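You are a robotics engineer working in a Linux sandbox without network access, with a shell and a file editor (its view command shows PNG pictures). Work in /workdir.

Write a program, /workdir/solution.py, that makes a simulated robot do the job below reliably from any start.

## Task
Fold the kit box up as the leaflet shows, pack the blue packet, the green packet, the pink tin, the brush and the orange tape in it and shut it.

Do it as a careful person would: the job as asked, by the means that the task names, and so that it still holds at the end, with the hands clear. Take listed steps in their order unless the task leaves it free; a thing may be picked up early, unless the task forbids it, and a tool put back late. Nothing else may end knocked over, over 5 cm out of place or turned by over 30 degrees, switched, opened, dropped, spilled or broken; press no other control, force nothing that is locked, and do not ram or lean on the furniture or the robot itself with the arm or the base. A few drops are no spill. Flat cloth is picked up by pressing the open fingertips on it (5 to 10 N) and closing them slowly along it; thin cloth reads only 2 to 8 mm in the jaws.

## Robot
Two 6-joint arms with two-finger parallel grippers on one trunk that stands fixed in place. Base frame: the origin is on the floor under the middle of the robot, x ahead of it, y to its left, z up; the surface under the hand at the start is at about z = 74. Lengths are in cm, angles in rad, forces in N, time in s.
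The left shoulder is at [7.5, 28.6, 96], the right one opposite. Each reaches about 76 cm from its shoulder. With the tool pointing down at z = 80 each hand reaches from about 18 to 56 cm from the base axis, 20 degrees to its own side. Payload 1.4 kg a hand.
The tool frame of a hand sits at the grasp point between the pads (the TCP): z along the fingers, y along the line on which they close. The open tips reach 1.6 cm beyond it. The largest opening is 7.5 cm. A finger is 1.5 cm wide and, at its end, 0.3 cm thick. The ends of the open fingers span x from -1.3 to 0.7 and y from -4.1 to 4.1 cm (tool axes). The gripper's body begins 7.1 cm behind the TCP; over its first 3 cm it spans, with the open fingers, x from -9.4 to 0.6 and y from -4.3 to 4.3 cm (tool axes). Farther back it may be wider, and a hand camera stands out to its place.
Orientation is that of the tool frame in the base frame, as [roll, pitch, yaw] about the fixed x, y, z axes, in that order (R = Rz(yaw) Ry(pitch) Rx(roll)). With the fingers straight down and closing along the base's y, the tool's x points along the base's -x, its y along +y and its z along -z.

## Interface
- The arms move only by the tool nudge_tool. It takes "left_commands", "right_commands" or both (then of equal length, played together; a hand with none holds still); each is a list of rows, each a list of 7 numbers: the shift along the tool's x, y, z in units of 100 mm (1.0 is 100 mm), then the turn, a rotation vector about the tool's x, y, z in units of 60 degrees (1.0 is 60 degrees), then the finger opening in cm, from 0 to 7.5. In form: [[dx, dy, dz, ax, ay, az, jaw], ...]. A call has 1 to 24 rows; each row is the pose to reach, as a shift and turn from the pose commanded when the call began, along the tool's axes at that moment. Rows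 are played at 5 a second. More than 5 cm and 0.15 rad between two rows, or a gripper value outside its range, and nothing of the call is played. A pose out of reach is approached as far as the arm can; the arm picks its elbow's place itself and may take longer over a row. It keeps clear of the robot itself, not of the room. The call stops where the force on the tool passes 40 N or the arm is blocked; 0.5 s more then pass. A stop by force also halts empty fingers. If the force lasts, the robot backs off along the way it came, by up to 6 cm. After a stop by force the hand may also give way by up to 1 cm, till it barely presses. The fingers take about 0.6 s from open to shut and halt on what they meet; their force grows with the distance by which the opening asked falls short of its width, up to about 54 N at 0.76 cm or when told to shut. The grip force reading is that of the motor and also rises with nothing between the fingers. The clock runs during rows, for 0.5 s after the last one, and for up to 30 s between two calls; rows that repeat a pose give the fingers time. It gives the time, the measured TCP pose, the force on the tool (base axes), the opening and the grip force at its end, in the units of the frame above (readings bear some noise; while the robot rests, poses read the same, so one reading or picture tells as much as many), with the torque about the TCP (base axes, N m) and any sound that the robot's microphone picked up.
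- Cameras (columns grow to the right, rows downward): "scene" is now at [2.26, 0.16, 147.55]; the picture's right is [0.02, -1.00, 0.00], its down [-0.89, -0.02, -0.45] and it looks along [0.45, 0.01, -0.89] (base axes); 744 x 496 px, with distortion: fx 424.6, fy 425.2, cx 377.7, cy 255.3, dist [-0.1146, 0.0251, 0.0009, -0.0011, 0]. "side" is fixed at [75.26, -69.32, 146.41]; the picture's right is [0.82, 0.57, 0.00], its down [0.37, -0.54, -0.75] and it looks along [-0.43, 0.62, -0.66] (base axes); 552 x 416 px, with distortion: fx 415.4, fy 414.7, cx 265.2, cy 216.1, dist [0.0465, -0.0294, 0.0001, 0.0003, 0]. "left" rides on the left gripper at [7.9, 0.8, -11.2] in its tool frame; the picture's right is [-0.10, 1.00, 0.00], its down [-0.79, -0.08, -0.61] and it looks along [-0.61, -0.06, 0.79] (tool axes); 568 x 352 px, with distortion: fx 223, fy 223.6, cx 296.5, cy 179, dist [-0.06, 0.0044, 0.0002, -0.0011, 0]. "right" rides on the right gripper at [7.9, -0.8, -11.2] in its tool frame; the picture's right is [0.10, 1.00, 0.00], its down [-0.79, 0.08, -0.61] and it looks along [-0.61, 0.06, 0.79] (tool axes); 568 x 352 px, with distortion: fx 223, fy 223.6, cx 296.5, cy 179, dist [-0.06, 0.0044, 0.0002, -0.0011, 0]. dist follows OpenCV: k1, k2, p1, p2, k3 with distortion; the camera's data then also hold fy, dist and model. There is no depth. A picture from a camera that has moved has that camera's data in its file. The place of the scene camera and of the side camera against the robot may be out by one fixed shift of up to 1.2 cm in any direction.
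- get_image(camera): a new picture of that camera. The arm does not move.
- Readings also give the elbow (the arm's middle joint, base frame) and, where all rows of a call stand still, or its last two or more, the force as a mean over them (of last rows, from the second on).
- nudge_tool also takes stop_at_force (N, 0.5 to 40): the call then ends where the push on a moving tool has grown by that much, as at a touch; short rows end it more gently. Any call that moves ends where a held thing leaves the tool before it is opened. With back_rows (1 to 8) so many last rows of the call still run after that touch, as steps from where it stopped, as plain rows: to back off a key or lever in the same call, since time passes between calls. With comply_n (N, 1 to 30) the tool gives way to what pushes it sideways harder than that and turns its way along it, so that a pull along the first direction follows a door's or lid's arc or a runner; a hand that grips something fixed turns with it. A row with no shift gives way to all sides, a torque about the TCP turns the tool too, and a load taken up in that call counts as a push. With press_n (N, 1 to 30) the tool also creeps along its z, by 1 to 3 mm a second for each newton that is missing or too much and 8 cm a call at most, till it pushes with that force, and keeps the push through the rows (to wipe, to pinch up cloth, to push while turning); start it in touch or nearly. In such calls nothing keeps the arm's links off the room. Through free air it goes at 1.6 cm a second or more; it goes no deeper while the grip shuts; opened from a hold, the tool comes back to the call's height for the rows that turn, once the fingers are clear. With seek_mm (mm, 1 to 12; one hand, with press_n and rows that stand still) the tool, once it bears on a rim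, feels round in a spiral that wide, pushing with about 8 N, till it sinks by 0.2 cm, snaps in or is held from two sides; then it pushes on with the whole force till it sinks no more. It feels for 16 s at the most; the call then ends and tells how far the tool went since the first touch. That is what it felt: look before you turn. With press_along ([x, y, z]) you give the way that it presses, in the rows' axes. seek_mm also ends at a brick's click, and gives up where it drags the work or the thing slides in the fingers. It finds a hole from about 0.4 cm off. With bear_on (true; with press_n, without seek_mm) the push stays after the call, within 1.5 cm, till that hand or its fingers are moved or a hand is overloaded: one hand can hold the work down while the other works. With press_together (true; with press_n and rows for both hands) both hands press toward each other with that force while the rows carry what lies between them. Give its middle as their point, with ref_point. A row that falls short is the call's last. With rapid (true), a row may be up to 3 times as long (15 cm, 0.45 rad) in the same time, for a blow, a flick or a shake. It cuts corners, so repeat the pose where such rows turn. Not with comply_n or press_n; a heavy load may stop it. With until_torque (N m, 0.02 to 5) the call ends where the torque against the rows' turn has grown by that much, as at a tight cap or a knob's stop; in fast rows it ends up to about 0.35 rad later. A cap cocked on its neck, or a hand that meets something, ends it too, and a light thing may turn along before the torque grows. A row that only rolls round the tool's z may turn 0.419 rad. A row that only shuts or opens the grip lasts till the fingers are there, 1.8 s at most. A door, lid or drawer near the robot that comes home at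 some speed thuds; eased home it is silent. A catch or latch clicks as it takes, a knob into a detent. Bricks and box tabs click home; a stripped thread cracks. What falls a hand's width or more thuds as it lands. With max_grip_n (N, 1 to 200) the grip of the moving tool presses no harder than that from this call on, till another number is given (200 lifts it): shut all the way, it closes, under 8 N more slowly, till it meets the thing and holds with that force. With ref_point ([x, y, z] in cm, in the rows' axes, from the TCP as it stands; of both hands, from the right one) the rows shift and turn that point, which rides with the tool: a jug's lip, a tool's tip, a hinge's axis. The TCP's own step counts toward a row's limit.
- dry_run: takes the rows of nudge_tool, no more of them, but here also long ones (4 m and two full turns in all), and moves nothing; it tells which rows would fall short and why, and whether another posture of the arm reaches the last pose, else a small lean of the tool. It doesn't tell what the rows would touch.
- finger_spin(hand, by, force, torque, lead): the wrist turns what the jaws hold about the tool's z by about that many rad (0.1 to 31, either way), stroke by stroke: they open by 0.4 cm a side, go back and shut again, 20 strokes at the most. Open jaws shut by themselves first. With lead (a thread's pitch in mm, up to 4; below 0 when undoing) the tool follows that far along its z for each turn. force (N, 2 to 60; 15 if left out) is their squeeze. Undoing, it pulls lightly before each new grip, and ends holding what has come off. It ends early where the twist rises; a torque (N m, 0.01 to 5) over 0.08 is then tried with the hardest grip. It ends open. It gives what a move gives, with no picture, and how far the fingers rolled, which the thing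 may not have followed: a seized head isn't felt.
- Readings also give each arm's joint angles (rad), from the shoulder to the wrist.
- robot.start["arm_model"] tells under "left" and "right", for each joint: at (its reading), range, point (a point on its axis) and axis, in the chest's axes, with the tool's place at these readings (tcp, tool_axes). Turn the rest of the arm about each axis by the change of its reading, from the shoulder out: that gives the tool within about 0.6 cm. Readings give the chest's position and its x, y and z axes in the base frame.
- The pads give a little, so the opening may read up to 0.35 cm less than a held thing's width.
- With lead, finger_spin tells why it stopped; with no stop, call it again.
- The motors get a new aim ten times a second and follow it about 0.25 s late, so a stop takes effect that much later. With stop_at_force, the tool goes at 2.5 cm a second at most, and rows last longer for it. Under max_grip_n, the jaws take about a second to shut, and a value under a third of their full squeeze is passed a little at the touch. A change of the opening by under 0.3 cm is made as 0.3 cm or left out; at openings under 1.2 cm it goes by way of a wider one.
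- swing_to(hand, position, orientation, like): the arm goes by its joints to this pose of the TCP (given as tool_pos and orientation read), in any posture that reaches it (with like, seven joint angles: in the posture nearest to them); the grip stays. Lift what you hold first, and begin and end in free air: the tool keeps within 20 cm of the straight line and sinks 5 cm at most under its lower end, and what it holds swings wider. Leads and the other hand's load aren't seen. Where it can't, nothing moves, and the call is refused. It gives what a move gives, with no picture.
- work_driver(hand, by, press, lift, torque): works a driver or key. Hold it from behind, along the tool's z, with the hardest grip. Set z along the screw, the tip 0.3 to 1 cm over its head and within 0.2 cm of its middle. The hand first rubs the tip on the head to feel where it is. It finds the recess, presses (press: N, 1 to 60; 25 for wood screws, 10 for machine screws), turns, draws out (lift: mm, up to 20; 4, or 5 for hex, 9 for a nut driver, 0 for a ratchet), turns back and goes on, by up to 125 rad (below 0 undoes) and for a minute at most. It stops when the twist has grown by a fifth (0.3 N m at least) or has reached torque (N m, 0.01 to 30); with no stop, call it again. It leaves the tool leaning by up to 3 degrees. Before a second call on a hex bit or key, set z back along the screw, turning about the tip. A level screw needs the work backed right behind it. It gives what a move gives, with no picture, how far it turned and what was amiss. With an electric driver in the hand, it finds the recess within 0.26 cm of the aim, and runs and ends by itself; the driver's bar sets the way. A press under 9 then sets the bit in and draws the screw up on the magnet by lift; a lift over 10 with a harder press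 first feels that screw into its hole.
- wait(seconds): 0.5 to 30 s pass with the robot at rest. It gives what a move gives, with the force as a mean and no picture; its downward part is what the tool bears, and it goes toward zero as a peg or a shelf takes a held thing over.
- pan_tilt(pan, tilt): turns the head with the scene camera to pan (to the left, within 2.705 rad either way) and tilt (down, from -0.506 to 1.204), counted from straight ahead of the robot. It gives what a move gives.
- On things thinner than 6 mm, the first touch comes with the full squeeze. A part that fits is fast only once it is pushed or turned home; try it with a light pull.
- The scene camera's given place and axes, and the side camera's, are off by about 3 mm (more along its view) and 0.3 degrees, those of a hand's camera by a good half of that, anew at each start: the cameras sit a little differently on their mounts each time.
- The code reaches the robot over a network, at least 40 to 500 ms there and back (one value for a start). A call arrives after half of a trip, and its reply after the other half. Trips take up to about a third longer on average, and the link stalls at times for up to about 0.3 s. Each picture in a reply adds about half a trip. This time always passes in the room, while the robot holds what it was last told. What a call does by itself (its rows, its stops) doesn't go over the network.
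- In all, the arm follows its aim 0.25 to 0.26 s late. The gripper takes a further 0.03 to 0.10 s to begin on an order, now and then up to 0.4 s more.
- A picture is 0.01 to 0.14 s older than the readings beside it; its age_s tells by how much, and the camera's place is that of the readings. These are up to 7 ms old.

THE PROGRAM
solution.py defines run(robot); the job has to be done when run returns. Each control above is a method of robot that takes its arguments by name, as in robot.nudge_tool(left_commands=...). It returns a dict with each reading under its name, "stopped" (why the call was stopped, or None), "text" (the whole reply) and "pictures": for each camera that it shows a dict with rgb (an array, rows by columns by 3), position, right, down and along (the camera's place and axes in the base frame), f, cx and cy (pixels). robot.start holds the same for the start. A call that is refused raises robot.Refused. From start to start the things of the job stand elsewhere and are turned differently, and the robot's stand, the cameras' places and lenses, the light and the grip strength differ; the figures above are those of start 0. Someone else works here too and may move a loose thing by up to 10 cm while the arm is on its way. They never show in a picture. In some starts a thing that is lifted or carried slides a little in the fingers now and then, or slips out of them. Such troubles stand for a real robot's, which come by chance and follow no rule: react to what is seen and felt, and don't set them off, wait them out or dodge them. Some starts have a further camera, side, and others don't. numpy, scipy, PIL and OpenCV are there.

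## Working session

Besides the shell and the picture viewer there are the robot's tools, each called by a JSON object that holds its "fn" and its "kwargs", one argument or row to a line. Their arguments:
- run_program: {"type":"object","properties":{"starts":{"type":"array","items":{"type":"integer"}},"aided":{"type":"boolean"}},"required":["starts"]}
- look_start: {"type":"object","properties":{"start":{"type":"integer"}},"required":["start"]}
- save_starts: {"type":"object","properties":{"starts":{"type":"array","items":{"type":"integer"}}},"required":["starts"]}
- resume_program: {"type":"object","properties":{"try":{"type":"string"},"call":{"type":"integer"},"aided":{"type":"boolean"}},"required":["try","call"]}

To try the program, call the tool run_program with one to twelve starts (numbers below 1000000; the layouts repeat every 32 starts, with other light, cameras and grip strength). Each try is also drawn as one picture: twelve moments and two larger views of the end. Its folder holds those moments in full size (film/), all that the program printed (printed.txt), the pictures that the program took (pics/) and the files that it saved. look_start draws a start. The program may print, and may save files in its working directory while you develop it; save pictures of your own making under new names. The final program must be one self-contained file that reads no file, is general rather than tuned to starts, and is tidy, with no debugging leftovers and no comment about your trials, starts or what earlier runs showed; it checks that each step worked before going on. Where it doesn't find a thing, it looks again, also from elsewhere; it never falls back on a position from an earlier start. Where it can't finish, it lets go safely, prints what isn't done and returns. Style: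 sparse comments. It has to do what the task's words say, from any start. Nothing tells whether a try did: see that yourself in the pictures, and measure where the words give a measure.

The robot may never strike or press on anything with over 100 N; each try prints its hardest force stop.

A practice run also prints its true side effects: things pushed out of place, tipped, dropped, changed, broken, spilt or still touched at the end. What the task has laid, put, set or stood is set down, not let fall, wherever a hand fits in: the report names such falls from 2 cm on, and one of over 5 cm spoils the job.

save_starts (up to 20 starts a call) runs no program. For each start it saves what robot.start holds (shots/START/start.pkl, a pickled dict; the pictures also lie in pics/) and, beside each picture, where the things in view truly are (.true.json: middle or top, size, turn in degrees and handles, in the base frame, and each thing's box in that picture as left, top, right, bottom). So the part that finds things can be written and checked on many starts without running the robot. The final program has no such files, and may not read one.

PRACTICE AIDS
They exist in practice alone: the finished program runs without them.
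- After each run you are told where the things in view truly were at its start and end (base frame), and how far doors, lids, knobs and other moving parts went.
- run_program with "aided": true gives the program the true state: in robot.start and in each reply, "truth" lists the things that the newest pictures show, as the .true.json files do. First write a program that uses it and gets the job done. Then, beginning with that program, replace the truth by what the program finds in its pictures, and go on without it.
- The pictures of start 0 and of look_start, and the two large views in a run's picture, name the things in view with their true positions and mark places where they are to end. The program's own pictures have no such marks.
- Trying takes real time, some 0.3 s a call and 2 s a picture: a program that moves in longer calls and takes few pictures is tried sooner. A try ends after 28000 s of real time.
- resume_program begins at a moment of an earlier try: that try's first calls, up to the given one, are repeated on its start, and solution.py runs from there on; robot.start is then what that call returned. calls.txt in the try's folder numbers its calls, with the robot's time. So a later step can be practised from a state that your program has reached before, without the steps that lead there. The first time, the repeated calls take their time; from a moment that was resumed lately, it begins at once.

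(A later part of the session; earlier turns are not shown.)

View /workdir/v/a.png

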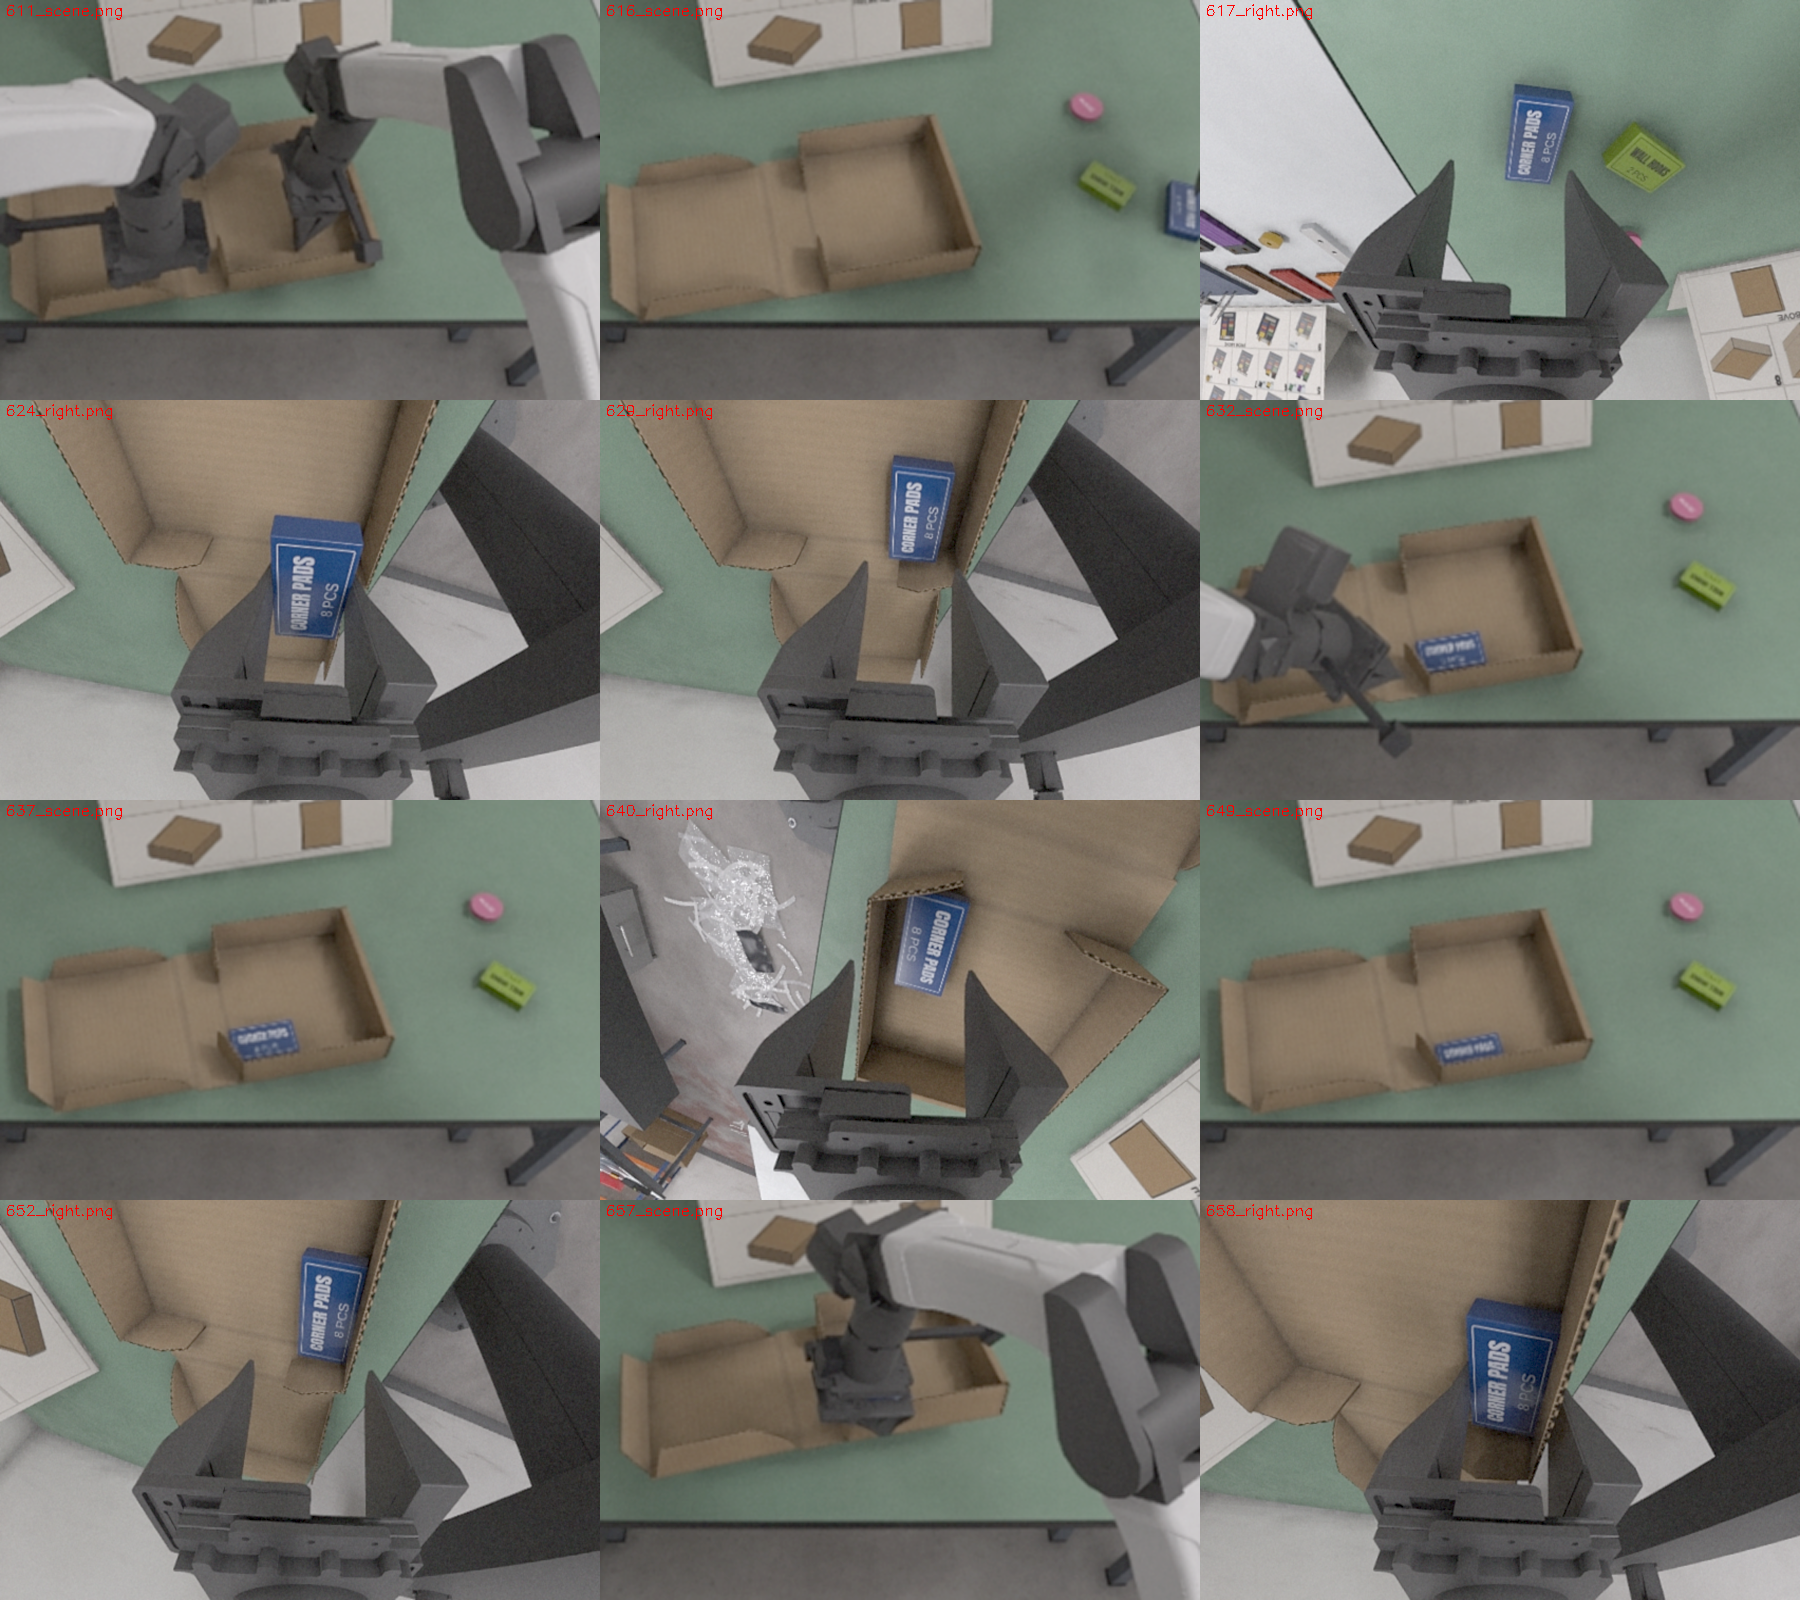

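View /workdir/v/b.png

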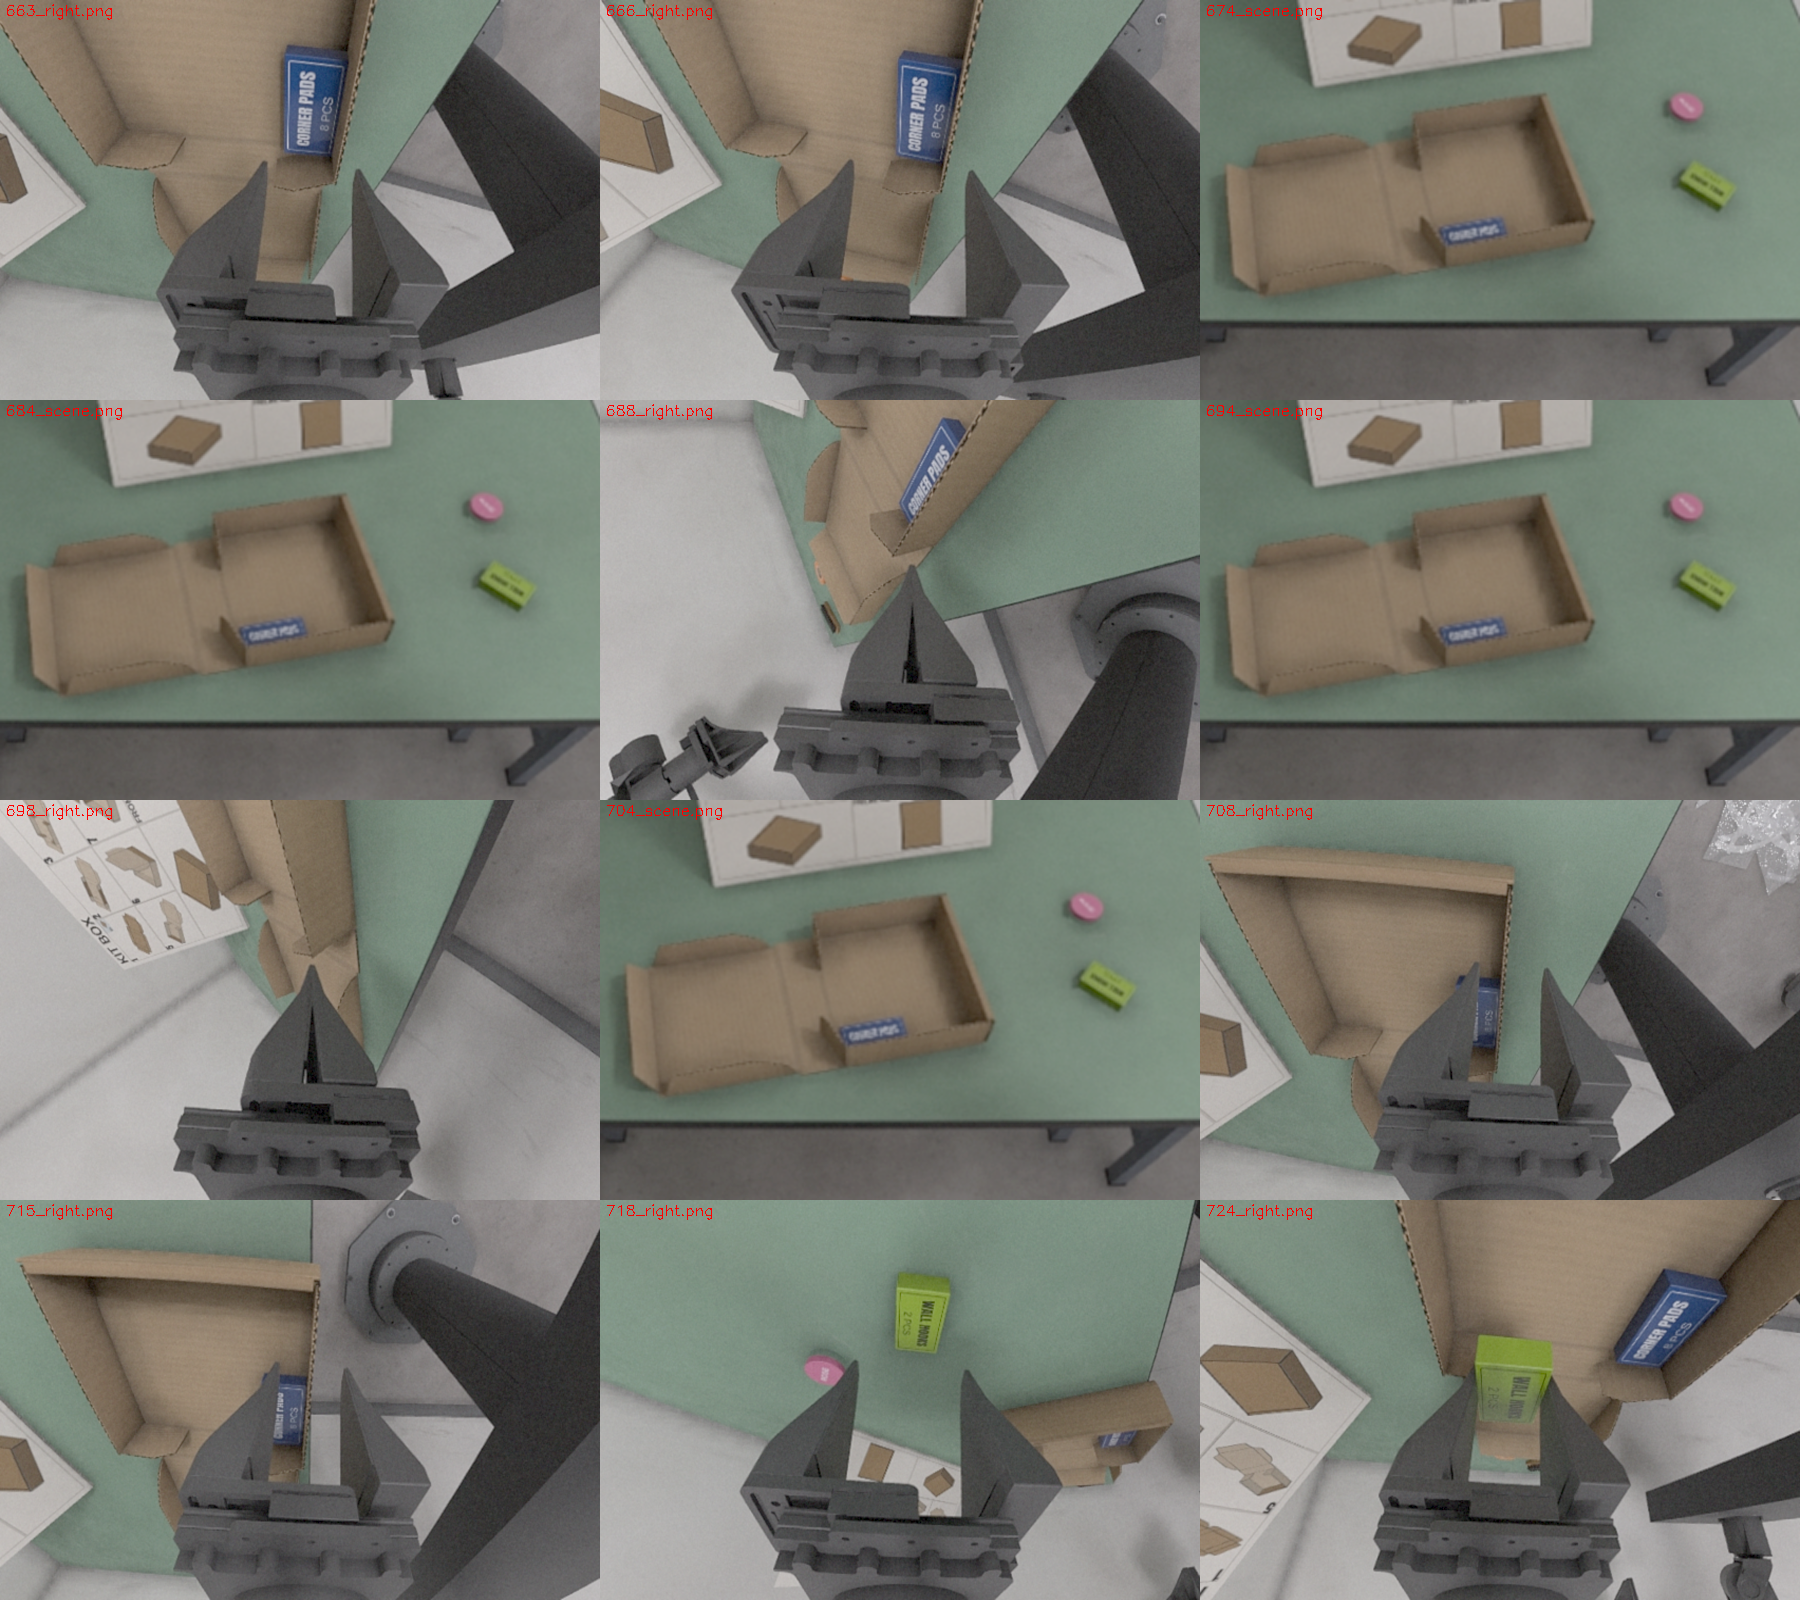

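```bash
cd /workdir; cat src/d_room.py; grep -n "ITEMS" src/a_base.py src/d_box.py; cat /tmp/ev.py
```

```text
# ---------------------------------------------------------------- the table and what is on it

# length, width, height of the coloured part, tone
ITEMS = {'blue packet': (8., 4.5, 1.8, (-.3, .45)), 'green packet': (6.5, 4., 1.8, (-.26, -1.)), 'pink tin': (4.6, 4.6, .5, (.6, .3)),
         'brush': (8., 3., 1.8, (.12, -.2)), 'orange tape': (5., 5., 1.8, (.52, -.6))}
CELL, LEVEL = .25, TABLE + .9
CHART = np.stack(np.meshgrid(np.arange(10, 112, CELL), np.arange(-76, 76, CELL), 0., indexing='ij'), -1)[:, :, 0]
SHEET, SLOPE = (42.5, 31.5), 75 * DEG                    # the leaflet on its stand


def disc(radius):
    return cv2.getStructuringElement(cv2.MORPH_ELLIPSE, (2 * int(radius / CELL) + 1,) * 2)


def opened(chart, radius):
    return cv2.morphologyEx(np.float32(chart), cv2.MORPH_OPEN, disc(radius))


def closed(chart, radius):
    return cv2.morphologyEx(np.float32(chart), cv2.MORPH_CLOSE, disc(radius))


def on_sheet(across, up):
    return along(across, EY) + along(up, vec(np.cos(SLOPE), 0, np.sin(SLOPE)))


def placed(points, poses):
    return points @ np.swapaxes(spin(EZ, poses[..., 2]), -1, -2) + (poses * vec(1, 1, 0) + TABLE * EZ)[..., None, :]


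def charted(view, points):
    """The cells of the chart, as pixels, in front of which a view shows the points."""
    shadow = view.C + along((view.C[2] - LEVEL) / np.maximum(view.C[2] - points[..., 2], 1), points - view.C)
    return (shadow - CHART[0, 0])[..., 1::-1] / CELL


def girth(name, grow=0.):
    """Points round an item's foot."""
    length, width = ITEMS[name][:2]
    round_ = along(np.cos(np.arange(24) * np.pi / 12), EX) + along(np.sin(np.arange(24) * np.pi / 12), EY)
    return (round_ if length == width else round_ / abs(round_).max(1)[:, None]) * (vec(length, width, 0) / 2 + grow)


class Room:
    """The table's edges, the leaflet's pose and those of the items, as last seen."""

    def __init__(self):
        self.near, self.far, self.right, self.left = -99., 199., -199., 199.
        self.leaflet, self.items, self.handled, self.stowed = None, {}, {}, {}
        self.bare = np.zeros(CHART.shape[:2], np.uint8)

    def survey(self, view, random):
        self.bare |= opened(view.likeness(CHART + TABLE * EZ, 1) > .3, 1.) > 0
        labels, stats = cv2.connectedComponentsWithStats(self.bare)[1:3]
        top = CHART[(stats[:, 4] > 1500)[labels] & (labels > 0)]
        if len(top) < 8000:
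            return False
        (self.near, self.right, _), (self.far, self.left, _) = np.percentile(top, (.05, 99.95), axis=0)

        w, (across, up) = SHEET[0] / 2, grid(np.linspace(-1, 1, 15), (.4, 1.2, 3, 7, 12, 18))
        edge, rise = grid((-1, 1), np.arange(1, 14))
        paper = np.vstack([on_sheet(across * (w - .5), up), on_sheet(edge * (w - 1.3), rise)])
        around = np.vstack([on_sheet(across * w, 0) - along(up / 4 + .3, EX), on_sheet(edge * (w + .7), rise)])

        def score(poses):
            seen = view.likeness(placed(paper, poses), 1)
            beside = view.likeness(placed(around, poses), 1)
            return beside.clip(-.3).sum(1) - np.maximum(seen, 3 * seen).sum(1) - 999 * (poses[:, 0] > self.far - 10)

        crowd = random.uniform((self.near + 20, self.right + w, -.4), (self.far - 10, self.left - w, .4), (1500, 3))
        pose, best = search(score, crowd, vec(1.5, 2, .06), random, 9)
        if best > 150:
            self.leaflet = pose
        return self.leaflet is not None

    def overturned(self, name):
        """A chart of where an item that has left the hand may lie with its plain underside up."""
        if name not in self.handled or name in self.stowed:
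            return -1
        return np.where((norm((CHART - self.handled[name])[..., :2]) < 20) & (self.rim_gap(CHART) > 1), .7, -1)

    def evidence(self, view, box):
        """For each item a chart of what speaks for it (1) and against it (-1)."""
        pixels = view.pixels(CHART + LEVEL * EZ)
        tone, light, free = pick(view.tone, pixels), pick(view.maps, pixels)[..., 2], pick(np.float32(~view.robot), pixels) > .9

        def behind(shapes):
            mask = np.zeros(light.shape, np.uint8)
            for corners in shapes:
                cv2.fillConvexPoly(mask, cv2.convexHull(np.round(charted(view, corners)).astype(np.int32)), 1)
            return cv2.dilate(mask, disc(.4)) > 0

        R, t = stacked_frames(box.pose, box.angles())
        panels = [panel.corners @ R.T + t for panel, R, t in zip(PANELS.values(), R[0], t[0])]
        free &= ~behind([np.maximum(corners, (0, -999, TABLE + 2.5)) for corners in panels if corners[:, 2].max() > TABLE + 3])
        x, y = CHART[..., 0], CHART[..., 1]
        around = behind([placed(on_sheet(*grid(vec(-.5, .5) * SHEET[0], (0, SHEET[1]))), self.leaflet)])
        around |= (x < self.near - 4) | (x > self.far) | (y < self.right) | (y > self.left)
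        tones = np.vstack([[item[3] for item in ITEMS.values()], TONES * vec(1, 1.2, 1)[:, None]])
        off = dict(zip([*ITEMS, 'grey', 'card', 'table'], norm(tone - tones[:, None, None].astype(np.float32))))
        grey = off.pop('grey')
        del off['brush']
        signs = {name: np.clip((np.min([v for n, v in off.items() if n != name], 0) - off[name]) / .15, -1, 1) for name in off}
        coloured = np.max([signs[name] for name in ITEMS if name in signs], 0) > 0
        bare = free & (off['table'] < .15)
        dark = np.median(light[bare]) - light if bare.any() else 0 * light
        ground = opened(light, .4)
        sunken = (closed(ground, 1.8) - ground) * ('brush' in self.handled)
        signs = {name: signs[name] * np.clip((grey - .08) / .12, 0, 1) for name in ITEMS if name in signs}
        signs = {name: np.maximum(sign, 2 * closed(sign > .1, 2.2) - 1) for name, sign in signs.items()}
        metal = np.minimum(np.minimum(off['card'], off['table']) - grey, -dark) / .1
        metal[behind([self.top(name, pose) for name, pose in self.items.items() if name != 'pink tin'])] = -1
        signs['pink tin'] = np.maximum(signs['pink tin'], np.minimum(metal, self.overturned('pink tin')))
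        bristles = np.minimum((off['table'] - .19) / .07, np.maximum((dark - .1) / .1, self.overturned('brush')))
        signs['brush'] = np.where(behind(panels), (sunken - .2) / .1, bristles).clip(-1, 1)
        signs['brush'][(closed(coloured, 1.) > 0) | (x < self.near)] = -1
        if 'brush' in self.stowed:
            signs['brush'][~behind(panels[:1]) | (norm((box.local(CHART) - self.stowed['brush'])[..., :2]) > 7)] = -1
        return {name: smooth(np.where(around, -1, sign) * free, 1.) for name, sign in signs.items()}

    def spot(self, view, box, random):
        """The poses of the items that a view shows well enough, on the table or on the card."""
        found = {}
        for name, signs in self.evidence(view, box).items():
            height = ITEMS[name][2]
            points = np.array([[girth(name, grow) + z * EZ for z in (1.8 - height, 1.8)] for grow in (-1, -.45, .45, .9)])

            def marks(poses):
                seen = pick(signs, charted(view, placed(points.reshape(-1, 3), poses))).reshape(-1, *points.shape[:-1]).min(2)
                return seen[:, :2].mean((1, 2)), -seen[:, 2:].mean((1, 2))

            peaks, crowd = smooth(signs, 4) - smooth(signs, 12) / 2, []
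            for k in range(4):
                i, j = np.unravel_index(peaks.argmax(), peaks.shape)
                crowd.append(CHART[i, j] + random.normal(size=(60, 3)) * vec(.8, .8, 3))
                peaks[max(i - 16, 0):i + 16, max(j - 16, 0):j + 16] = -9
            pose = search(lambda poses: np.average(marks(poses), 0, (3, 2)), np.vstack(crowd), vec(.5, .5, .15), random, 8)[0]
            inside, outside = marks(pose[None])
            if inside > .12 and outside > .35 and inside + outside > 1.05:
                found[name] = pose
        return found

    def gap(self, balls):
        """The gap between covered arms and the leaflet or the wall beside the table."""
        gaps = self.left - 2 - balls[..., 1]
        if self.leaflet is not None:
            R, t = placement(self.leaflet)
            x, y, z = np.moveaxis((balls - t) @ R, -1, 0)
            beyond = np.stack([z * np.cos(SLOPE) - x * np.sin(SLOPE), abs(y) - SHEET[0] / 2, z - SHEET[1]], -1)
            gaps = np.minimum(gaps, norm(beyond.clip(0)) + np.minimum(beyond.max(-1), 0))
        return (gaps - RADII).min(-1) - .5

    def footing(self, tip, R, jaw, force):
        """How well the table bears fingertips that press down, or feel their way along it."""
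        inside = tip[..., 0] - self.near - 1.5 - abs(R[..., 0, 1]) * jaw / 2
        return np.where((force[..., 2] < -2.5) & (tip[..., 2] < TABLE + 2.5), 2 * inside, 9).min(-1)

    def rim_gap(self, points):
        """How far points are inside the table's edges and in front of the leaflet."""
        R, t = placement(self.leaflet)
        (x, y, _), (ahead, aside, _) = np.moveaxis(points, -1, 0), np.moveaxis((points - t) @ R, -1, 0)
        return np.minimum.reduce([x - self.near, self.left - y, y - self.right, np.maximum(-ahead, abs(aside) - SHEET[0] / 2)])

    def top(self, name, pose):
        return placed(np.vstack([girth(name), 0 * EZ]) + 1.8 * EZ, pose)

    def loose(self, skip=()):
        return np.vstack([self.top(name, pose) for name, pose in self.items.items() if name not in skip] + [np.zeros((0, 3))])

    def inland(self, margin):
        return [name for name, pose in self.items.items() if self.rim_gap(pose * vec(1, 1, 0)) > margin]

    def poise(self, rims, pose, contents):
        """How much nearer to the table's edge the box could safely lie."""
        return min(rims[:, 0].mean() - 6, pose[0] - (9 if contents else 6)) - self.near

    def fit(self, rims):
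        """How much room the box has to spare on the table."""
        return self.rim_gap(np.maximum(rims, (self.near + 9, -999, 0))).min() - 1.5

    def berth(self, box, poses, skip):
        """How much room the box would have to spare among the things, which need more near the table's edge."""
        rims, gaps = box.rims(), [np.full(poses.shape[:-1], 9.)]
        fences = ConvexHull(rims[rims[:, 2] < 2.5, :2]).equations
        for name in set(self.items) - set(skip):
            local = (self.top(name, self.items[name]) - poses[..., None, :] * vec(1, 1, 0)) @ spin(EZ, poses[..., 2])
            gaps.append((local[..., :2] @ fences[:, :2].T + fences[:, 2]).max(-1).min(-1) - np.clip(self.near + 8 - self.items[name][0], .8, 5))
        return np.min(gaps, 0)
import sys,time,pickle; sys.path.insert(0,'/workdir')
src=''.join(open('/workdir/src/'+f+'.py').read() for f in 'a_base b_reach c_arm d_box d_view d_room e_rig f_eyes'.split())
open('/tmp/built.py','w').write(src); sys.path.insert(0,'/tmp')
from built import *
import data, cam
from mont import mont
np.set_printoptions(precision=2,suppress=True,linewidth=220)
class Fake:
    Refused=KeyError
    def __init__(s,start): s.start=start
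def load(job,D,cams=None):
    for h in HANDS: job.arms[h].__dict__.update(D['arms'][h]); job.arms[h].offset=job.error.reshape(3,12)[CAMERAS.index(h)][:6].copy()
    return [View(c,{**p,'rgb':data.rgb(p)},job.arms,job.tally[c],job.error.reshape(3,12)[CAMERAS.index(c)]) for c,p in D['pics'].items() if c!='side' and (cams is None or c in cams)]
def draw(job,view,rgb,scale=1.5,mask=True):
    im=rgb[...,::-1].copy()
    if mask: im[view.maps[...,3]<.5]=im[view.maps[...,3]<.5]*.6+np.array([60,0,0])
    im=cv2.resize(im,None,fx=scale,fy=scale,interpolation=cv2.INTER_CUBIC)
    o=Outline(view,job.box.pose,job.box.angles()); off,cl=o.offsets(2)
    for p,w,c,f in zip(view.pixels(o.point[0]),o.weight[0],cl,o.free[0]):
        if w>0 and abs(p).max()<2000: cv2.circle(im,(int((p[0]+.5)*scale),int((p[1]+.5)*scale)),1,((0,255,0) if f else (255,255,0)) if c>.3 else (0,0,255) if c<-.3 else (160,160,160),-1)
    return im
TRUE = {'front': 'front wall', 'top': 'wall top', 'inner': 'inner wall', 'back': 'back wall', 'lid': 'lid', 'flap': 'lid flap'}
for _t, _w in (('+', 'right'), ('-', 'left')):
    TRUE.update({'side' + _t: _w + ' side', 'front ear' + _t: _w + ' front ear', 'back ear' + _t: _w + ' back ear', 'wing' + _t: _w + ' lid wing'})
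_L={}
def look(run,n):
    if run not in _L: _L[run]={int(D['file'][-8:-4]):D for D in data.looks(run)}
    return _L[run][n] if n else _L[run]
def setup(D,s=27):
    job=Eyes(Fake(cam.start(s))); job.box=Box(D['prior'][0]); job.box.angle=dict(D['prior'][1]); job.doubt={n:np.hypot(d,1.5*(d>FIXED)) for n,d in D['doubt'].items()}
    job.error,job.spread=D['error'],D['spread']; job.room.__dict__.update(D['room'])
    for h in HANDS: job.arms[h].__dict__.update(D['arms'][h])
    views=[View(c,{**p,'rgb':data.rgb(p)},job.arms,job.tally[c],job.error.reshape(3,12)[CAMERAS.index(c)]) for c,p in D['pics'].items() if c!='side']
    return job,views
def true(D):
    T=D['T']; b=T['kit box']; return vec(*b['centre'][:2],b['yaw']*DEG),{n:T['kit box '+w]['now'] for n,w in TRUE.items() if 'kit box '+w in T}
def show(job,views,D,scale=1.5):
    ims=[]
    for v in views:
        im=draw(job,v,data.rgb(D['pics'][v.camera]),scale*(1.6 if v.camera=='scene' else 1))
        if v.camera=='scene':
            c=v.pixels(job.box.world(6*EY))*scale*1.6; w,h=round(568*scale),round(352*scale); x=int(np.clip(c[0]-w/2,0,im.shape[1]-w)); y=int(np.clip(c[1]-h/2,0,im.shape[0]-h)); im=im[y:y+h,x:x+w]
        ims.append(im)
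    if len(ims)==1: ims.append(0*ims[0])
    return np.hstack(ims)
```

```bash
cd /workdir; cat src/d_view.py | head -110; cat src/e_rig.py | sed -n 1,150p; cat src/x_aid.py | head -80
```

```text
# ---------------------------------------------------------------- pictures

CAMERAS = ('scene', 'left', 'right')
TONES = np.array([(0, 0), (.17, -.27), (-.24, -.15)])    # grey, card, table, as log(red / green), log(blue / green)
SHROUD = np.vstack([BALLS + vec(0, 0, 0, .9, 0)] + [[0, .3 * s, 0, 2.1, .5 * s] for s in (1, -1)] + [[-4.4, 0, -8.6, 4.2, 0]])


def smooth(image, width):
    return cv2.GaussianBlur(np.asarray(image, np.float32), (0, 0), width)


def pick(image, pixels):
    """The picture's values at an array of pixels; nil outside it."""
    flat = np.zeros((-(-pixels[..., 0].size // 2048) * 2048 or 2048, 2), np.float32)
    flat[:pixels[..., 0].size] = pixels.reshape(-1, 2)
    values = cv2.remap(image, flat.reshape(-1, 2048, 2), None, cv2.INTER_LINEAR).reshape(len(flat), -1)
    return values[:pixels[..., 0].size].reshape(pixels.shape[:-1] + image.shape[2:])


def search(score, crowd, jitter, random, rounds=7):
    """The parameters with the highest score, bred from a first crowd of guesses."""
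    for k in range(rounds):
        scores = score(crowd)
        elite = crowd[np.argsort(-scores)[:12]]
        crowd = np.vstack([elite[:3], np.repeat(elite, 10, 0) + jitter * .65 ** k * random.normal(size=(10 * len(elite), len(elite[0])))])
    return elite[0], scores.max()


class View:
    """A picture as maps of brightness and of likeness to card and table, and where its camera was."""

    def __init__(self, camera, picture, arms, tally, error):
        self.camera, self.arm, self.dist = camera, arms.get(camera), np.array(picture['dist'], float)
        self.K = np.array([[picture['f'], 0, picture['cx']], [0, picture['fy'], picture['cy']], [0, 0, 1]])
        R = Rotation.from_matrix(np.c_[picture['right'], picture['down'], picture['along']]).as_matrix()
        p, Q = self.arm.fk(self.arm.q)[:2] if self.arm else (np.zeros(3), np.eye(3))
        self.mount = Q.T @ R, Q.T @ (picture['position'] - p)
        self.q = self.arm and self.arm.true_q() - self.arm.offset
        self.place(error)

        logs = np.log(smooth(picture['rgb'], .7) + 4)
        tone, light = logs[..., ::2] - logs[..., 1:2], logs.mean(2)
        tally += np.histogram2d(*tone[::3, ::3][light[::3, ::3] > 3].T, 160, [(-.8, .8)] * 2)[0]
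        density, shifts = np.log(smooth(tally / tally.sum(), 2) + 2e-5), np.array(grid(*[np.arange(-.25, .25, .005)] * 2)).T
        cast = shifts[pick(density, (shifts[:, None] + TONES)[..., ::-1] * 100 + 79.5).sum(1).argmax()]
        self.tone = (tone - cast).astype(np.float32)
        card, table = np.moveaxis(self.tone @ np.linalg.inv(TONES[1:]), -1, 0)
        grey = smooth(card + table, 1) < .5
        odd = smooth(np.maximum.reduce([-card, -table, card + table - 1.2]), 1) > .7
        self.robot = cv2.dilate((self.shrouded(arms.values(), light.shape) & grey).astype(np.uint8), np.ones((3, 3))) > 0
        clear = cv2.erode((~self.robot & ~odd).astype(np.uint8), np.ones((3, 3)), borderValue=0)
        self.maps = np.dstack([card.clip(0, 1), table.clip(0, 1), light, clear]).astype(np.float32)

    def place(self, error):
        """Set the camera's pose, given the errors of the arm's six joints and of the mount."""
        p, R, P, A = self.arm.fk(self.q + error[:6]) if self.arm else (np.zeros(3), np.eye(3), 0, np.zeros((6, 3)))
        self.R, self.C = R @ rotv(error[9:]) @ self.mount[0], p + R @ (self.mount[1] + error[6:9])
        self.twists = np.c_[np.r_[cross(A, self.C - P).T, A.T], np.kron(np.eye(2), R)]

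    def pixels(self, points):
        x, y, z = np.moveaxis((points - self.C) @ self.R, -1, 0)
        x, y, (k1, k2, p1, p2, k3) = x / z.clip(.5), y / z.clip(.5), self.dist
        r = np.minimum(x * x + y * y, 3.5)
        g = 1 + r * (k1 + r * (k2 + r * k3)) + 9 * (z < 1)
        bent = np.stack([x * g + 2 * p1 * x * y + p2 * (r + 2 * x * x), y * g + p1 * (r + 2 * y * y) + 2 * p2 * x * y], -1)
        return bent * self.K[[0, 1], [0, 1]] + self.K[:2, 2]

    def shrouded(self, arms, shape):
        """The pixels that may show the robot."""
        balls = [np.linspace((11, -35, 87, 6.5), (11, 35, 87, 6.5), 19)]
        for arm in arms:
            tip, R = arm.pose()
            balls.append(np.c_[on_hand(SHROUD, tip, R, arm.width), SHROUD[:, 3]])
            joints = np.vstack([tip + R @ vec(-4.4, 0, -18), posture(arm.side, tip, R)[2], vec(6, 30 * arm.side, 96)])
            if arm is not self.arm:
                links = np.vstack([*np.linspace(joints[:-1], joints[1:], 5), joints[-4:-1] + 5 * EZ])
                balls.append(np.pad(links, ((0, 0), (0, 1)), constant_values=7.))
        balls = np.vstack(balls)
        middle, radius = (balls[:, :3] - self.C) @ self.R, balls[:, 3]
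        spare = np.sqrt(np.maximum(dot(middle, middle) - radius ** 2, 0))
        row, column = grid(range(2, shape[0], 4), range(2, shape[1], 4))
        rays = unit(np.c_[cv2.undistortPoints(np.c_[column, row][:, None], self.K, self.dist)[:, 0], np.ones(len(row))])
        hit = ((rays @ middle.T > spare) & (spare > 2)).any(1).reshape(len(range(2, shape[0], 4)), -1)
        return cv2.resize(hit.astype(np.uint8), shape[::-1]) > 0

    def likeness(self, points, kind):
        """From -1 to 1, how much these points look like card (0) or table (1); nil where they are hidden."""
        values = pick(self.maps, self.pixels(points))
        return (2 * values[..., kind] - 1) * values[..., 3]


def outline_samples():
    """Points on the panels' edges: panel, place, outward direction, whether it is a crease."""
    rows = []
    for i, (name, panel) in enumerate(PANELS.items()):
        hinged = [p for n, p in PANELS.items() if p.parent and name in (n, p.parent)]
        for a, b in zip(panel.corners, np.roll(panel.corners, -1, 0)):
            for share in np.linspace(0, 1, 2 * int(norm(b - a) / .75) + 1)[1::2]:
                p = a + (b - a) * share
                if not (name == 'inner' and p[1] < -19.8 and 3.6 < abs(p[0]) < 7.8):
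                    rows.append((i, p, cross(unit(b - a), EZ), any(abs((p - h.crease) @ h.out) < .01 and np.ptp((h.corners - p) @ h.axis)
                                                                   >= 2 * abs(((h.corners - p) @ h.axis)).max() - np.ptp(h.corners @ h.axis)
                                                                   for h in hinged)))
    return [np.array(column) for column in zip(*rows)]


NAMES = list(PANELS)
OWNER, SPOT, OUTWARD, HINGED = outline_samples()
KIN = np.array([[other in family(name) for other in NAMES] for name in NAMES])

# ---------------------------------------------------------------- moving

def badness(margins):
    return np.exp(-margins.clip(-20)).sum(1) + 25 * (margins.min(1) < 0)


class Plan:
    """The alternative of a stroke that a hand is to play."""

    def __init__(self, arm, stroke, i, score, margin):
        self.arm, self.hand, self.stroke = arm, arm.name, stroke.only([i])
        self.keys, self.index, self.score, self.margin = stroke.keys(i), stroke.index[i], score, margin

    def balls(self):
        return self.stroke.balls(self.arm.side)[0]


class Rig:
    """Both arms: playing waypoints, choosing among strokes and travelling clear of things."""

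    def __init__(self, robot):
        self.robot, self.troubles = robot, (Trouble, robot.Refused, ValueError, LookupError)
        self.arms = {hand: Arm(hand, robot.start) for hand in HANDS}
        self.room, self.box = Room(), None
        self.random = np.random.default_rng(0)
        self.clicked, self.last, self.failures, self.cramped = False, None, [], False

    def note(self, reply):
        for arm in self.arms.values():
            arm.read(reply)
        self.clicked |= 'click' in reply['text']
        return reply

    def play(self, arm, aims, jaws, hold=1, may_slip=0, **options):
        rows = []
        for aim, last, jaw in zip(aims, [arm.cmd] + aims, jaws):
            (p0, R0), (p1, R1) = arm.fk(last)[:2], arm.fk(aim)[:2]
            n = int(max(norm(p1 - p0) / 4.5, norm(logr(R0.T @ R1)) / .135)) + 1
            rows += [(last + (aim - last) * i / n, float(np.clip(jaw, 0, 7.5))) for i in range(1, n + 1)]
        rows += rows[-1:] * hold
        for i in range(0, len(rows), 24):
            (p0, R0), commands = arm.aim, []
            for arm.cmd, arm.jaw in rows[i:i + 24]:
                p, R = arm.aim = arm.fk(arm.cmd)[:2]
                commands.append([*(R0.T @ (p - p0) / 10), *(logr(R0.T @ R) / (60 * DEG)), arm.jaw])
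            reply = self.note(self.robot.nudge_tool(**{arm.name + '_commands': commands}, **options))
            slip = re.search(r'row (\d+).*left the tool', reply['stopped'] or '')
            if slip and may_slip:
                other, rest = self.arms[OTHER[arm.name]], rows[min(i + int(slip[1]), len(rows) - 1):]
                holding = other.cmd
                for each in self.arms.values():
                    each.cmd, each.aim = each.q, each.fk(each.q)[:2]
                self.play(other, [holding], [other.jaw], 0, may_slip - 1)
                return self.play(arm, *map(list, zip(*rest)), 0, may_slip - 1, **options)
            if reply['stopped']:
                for each in self.arms.values():
                    each.lose_track(each.q)
                raise Trouble(f"the {arm.name} arm {reply['stopped']}")
            short = re.search(r'out of reach[^:]*: row (\d+)', reply['text'])
            if short:
                arm.lose_track(rows[i + int(short[1]) - 1][0])
                raise Trouble(f'the {arm.name} arm fell short')

    def move(self, arm, keys, step=2., **options):
        """Go through waypoints in straight lines."""
        theta, (p0, R0), push0, jaw0 = arm.way, arm.planned(), arm.force, arm.jaw
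        track, jaws = [], []
        for p, R, jaw, force, moment in keys:
            push, turn = np.r_[force, moment], logr(R0.T @ R)
            n = int(max(norm(p - p0) / step, norm(turn) / min(.11, step * .06), norm(force - push0[:3]) / 4)) + 1
            for t in np.arange(1, n + 1) / n:
                Rt = R0 @ rotv(turn * t)
                theta = arm.ik(p0 + (p - p0) * t - Rt @ TIP, Rt, theta)[0]
                track.append((theta, push0 + (push - push0) * t))
                jaws.append(jaw0 + (jaw - jaw0) * t if jaw > 0 else 0.)
            p0, R0, push0, jaw0 = p, R, push, jaw
        self.play(arm, arm.commands(track), jaws, **options)

    def settle(self, arm, waypoint, bias, limit):
        """Go to a waypoint against an unknown load; gives how far beyond it the arm had to aim."""
        for again in range(4):
            self.move(arm, [key(waypoint[0] + bias, *waypoint[1:])], step=1.)
            better = np.clip(bias + waypoint[0] - arm.pose()[0], -limit, limit)
            if norm(better - bias) < .25:
                break
            bias = better
        return bias

    def touch(self, arm, tip, R, jaw):
        """Feel for the table and lift just clear of it; gives how much higher than expected it was met."""
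        for level in (.4, 0, -.4, -.8, -1.2):
            self.move(arm, [key(tip + level * EZ, R, jaw)], step=.25)
            met = arm.pose()[0]
            if met[2] > tip[2] + level + .3 or arm.felt()[2] < -7:
                break
        self.move(arm, [key(met + .35 * EZ, R, jaw)])
        return met[2] - tip[2]

    def grip(self, arm, jaw, force=200, hold=2, may_slip=0):
        self.play(arm, [arm.cmd], [jaw], hold, may_slip, max_grip_n=force)
        return arm.width

    def obstacles(self, skip=()):
        points = [self.box.world(self.box.raised(skip))] if self.box else []
        return np.vstack(points + [self.room.loose(skip)])

    def shunned(self, hand, stroke):
        """What it costs each alternative to resemble one that has failed."""
        return sum(4 * np.exp(-norm(stroke.tip[:, 0] - f.keys[0][0]) / 4 - norm(norm(stroke.R[:, 0] - f.keys[0][1])) / .4)
                   for f in self.failures if f.hand == hand)

    def choose(self, stroke, points=None, others=None, hands=HANDS, paired=False):
        """The best alternative of a stroke, by its margins to the arm's limits and to things."""
        best = None
        for hand in hands:
            arm, s = self.arms[hand], stroke
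            tip, R, twist = strained(s.tip, s.R, s.force)
            q, spare = posture(arm.side, s.tip, s.R)[:2]
            jump = abs(np.diff(q, axis=1)).max((1, 2), initial=0)
            M = np.c_[np.minimum(spare, posture(arm.side, tip, R)[1]).min(1) - 1, (.22 - twist.max(1)) * 40, (1.3 - jump) * 6,
                      2 * floor_gap(s.tip, s.R, s.jaw).min(1), self.room.footing(s.tip, s.R, s.jaw, s.force)]
            cost = s.cost + self.shunned(hand, s)
            rank = badness(M) + cost
            order = np.argsort(rank)
            for first in range(0, len(order), 250):
                keep = order[first:first + 250]
                if best and rank[keep[0]] > min(best.score, 30):
                    break
                part = s.only(keep)
                balls = part.balls(arm.side)
                planned = balls[:, :s.tip.shape[1]]
                margins = [M[keep], 2 * plate_gap(balls).min(1) - .4, self.room.gap(planned).min(1),
                           planned[..., len(BALLS):, 2].min((1, 2)) - TABLE - 5]
                if points is not None:
                    margins.append(2 * hand_gap(part.tip, part.R, part.jaw, points).min(1))
                if paired:
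                    margins.append(np.min([arm_gap(balls[:, k], other) for k, other in enumerate(others[:s.tip.shape[1]])], 0) - 2.5)
                elif others is not None:
                    margins.append(arm_gap(balls, others).min(1) - 3)
                margins = np.column_stack(margins)
                score = badness(margins) + cost[keep]
                i = score.argmin()
                if best is None or score[i] < best.score:
                    best = Plan(arm, part, i, score[i], margins[i].min())
        return best

    def clearances(self, arm, q, jaw, points, carried):
        tip, R = tip_pose(arm.side, q)
        forearm = posture(arm.side, tip, R)[2]
import pickle, os, glob, time
np.set_printoptions(precision=1, suppress=True, linewidth=200)
import builtins
def print(*a):
    with open('log.txt', 'a') as f: builtins.print(*a, file=f)
TRUE = {'front': 'front wall', 'top': 'wall top', 'inner': 'inner wall', 'back': 'back wall', 'lid': 'lid', 'flap': 'lid flap'}
for _t, _w in (('+', 'right'), ('-', 'left')):
    TRUE.update({'side' + _t: _w + ' side', 'front ear' + _t: _w + ' front ear', 'back ear' + _t: _w + ' back ear', 'wing' + _t: _w + ' lid wing'})
SHORT = {n: ''.join(w[0] for w in n.split())+(n[-1] if n[-1] in '+-' else n[1:3]) for n in TRUE}


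SEEN = {}


class Spy:
    def __init__(s, robot):
        s.r, s.start, s.Refused, s.n, s.T, s.clock, s.fresh = robot, robot.start, robot.Refused, 0, {}, robot.start['clock'], {}
        s.take(robot.start)

    def take(s, r):
        s.clock = r.get('clock', s.clock)
        s.P = (getattr(s, 'P', None) if 'P' in s.__dict__ else [])[-3:] + [(c, {**{k: v for k, v in p.items() if k != 'rgb'}, 'n': s.n}) for c, p in (r.get('pictures') or {}).items()]
        for t in r.get('truth', []): s.T[t['name']] = t; s.fresh[t['name']] = s.n

    def __getattr__(s, name):
        def call(**k):
            r = getattr(s.r, name)(**k); s.n += 1; s.take(r)
            if name == 'nudge_tool':
                s.reply = r
                odd = [l for l in r['text'].split('\n') if not l.startswith(('left_', 'right_', 'chest', 'head', 'clock', 'truth', 'stops so far')) and 'joints allow' not in l and l]
                if odd: print('   ', s.n, ' / '.join(odd)[:400])
            return r
        return call

    def pics(s, n): return dict(s.P[-n:])

    def angles(s):
        A = {n: s.T['kit box ' + w]['now'] for n, w in TRUE.items() if 'kit box ' + w in s.T}
        if 'lid' in A and 'centre' in s.T['kit box lid'] and s.fresh['kit box lid'] >= s.fresh.get('kit box back wall', -1) and s.T['kit box lid']['centre'][2] > 75:
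            p = Box(s.pose()).local(vec(*s.T['kit box lid']['centre'])); l = A['lid'] * DEG
            A['back'] = (np.arctan2(p[2] - .15, p[1] - 9.15) - np.arctan2(8.68 * np.sin(l), 5.05 + 8.68 * np.cos(l))) / DEG
        return A

    def pose(s):
        b = s.T['kit box']; return vec(*b['centre'][:2], b['yaw'] * DEG)


class Dev:
    def log(self, what, plan, *more):

        if what == 'rise': return more[0] and print('   rise %.2f' % more[0], more[1], more[2])
        if what in ("up", "stroke", "again", "rock", "tuck"): T = self.robot.angles(); return print(self.robot.n, what, *[round(float(m), 2) if isinstance(m, float) else m for m in more], "f%.0f t%.1f s%.1f" % (T["front"], T["top"], T["top"] + T["inner"]) if "top" in T and "inner" in T and "front" in T else "")
        T, E = self.robot.angles(), dict(self.box.angle)
        if not T: T = E
        for X in (T, E):
            if 'top' in X and 'inner' in X: X['inner'] += X['top']
        new = [n for n, a in T.items() if n in E and (abs(a - SEEN.get(n, (0, 0))[0]) > 2.5 or abs(E[n] - SEEN.get(n, (0, 0))[1]) > 4)]
        A = ' '.join('%s %.0f%s%.0f' % (SHORT[n], E[n], '/' if self.robot.n - self.robot.fresh.get('kit box ' + TRUE[n], 0) < 4 else '~', T[n]) for n in new)
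        SEEN.update({n: (T[n], E[n]) for n in new})
        p = self.box.pose / vec(1, 1, DEG); e = p - self.robot.pose() / vec(1, 1, DEG) if 'kit box' in self.robot.T else 0 * p; e[2] = wrap(e[2], 360)
        print('%d %.0fs' % (self.robot.n, self.robot.clock), what, plan and '%s m%.1f' % (plan.hand[0], plan.margin), *[round(float(m), 2) if isinstance(m, float) else m for m in more],
              '|', p.round(), e if abs(e / (1, 1, 4)).max() > .3 else '', 'sh%.2f' % self.share if self.share < .8 else '', A)

    def play(self, arm, aims, jaws, *more, **options):
        try:
            return super().play(arm, aims, jaws, *more, **options)
        finally:
            r = self.robot.reply; F = np.array(r[arm.name + '_contact_force'])
            if norm(F) > 15 or norm(arm.force[:3]) > 10:
                with open('forces.txt', 'a') as f: builtins.print(self.robot.n, arm.name[0], 'plan', arm.force[:3], 'read', F, 'felt', arm.felt(), 'q', arm.q, 'tip', arm.pose()[0], 'z', arm.pose()[1][:, 2], 'w %.1f' % arm.width, r['stopped'] or '', file=f)

    def glance(self, hand=None, shift=1.5, learn=False):
        D = dict(arms={h: dict(a.__dict__) for h, a in self.arms.items()}, prior=(self.box.pose.copy(), dict(self.box.angle)), doubt=dict(self.doubt), shift=shift, learn=learn,
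                 error=self.error, spread=self.spread, room={k: v for k, v in self.room.__dict__.items() if k not in ('bare', 'maps')})
        ok = super().glance(hand, shift, learn)
        D.update(pics=self.robot.pics(len(self.views)), T=dict(self.robot.T), fresh=dict(self.robot.fresh), fit=(self.box.pose.copy(), dict(self.box.angle), self.share, ok), items=dict(self.room.items))
        if not ok: print('   not seen', self.robot.n, '%.2f' % self.share)
        pickle.dump(D, open('look%04d.pkl' % self.robot.n, 'wb'))
        return ok
```

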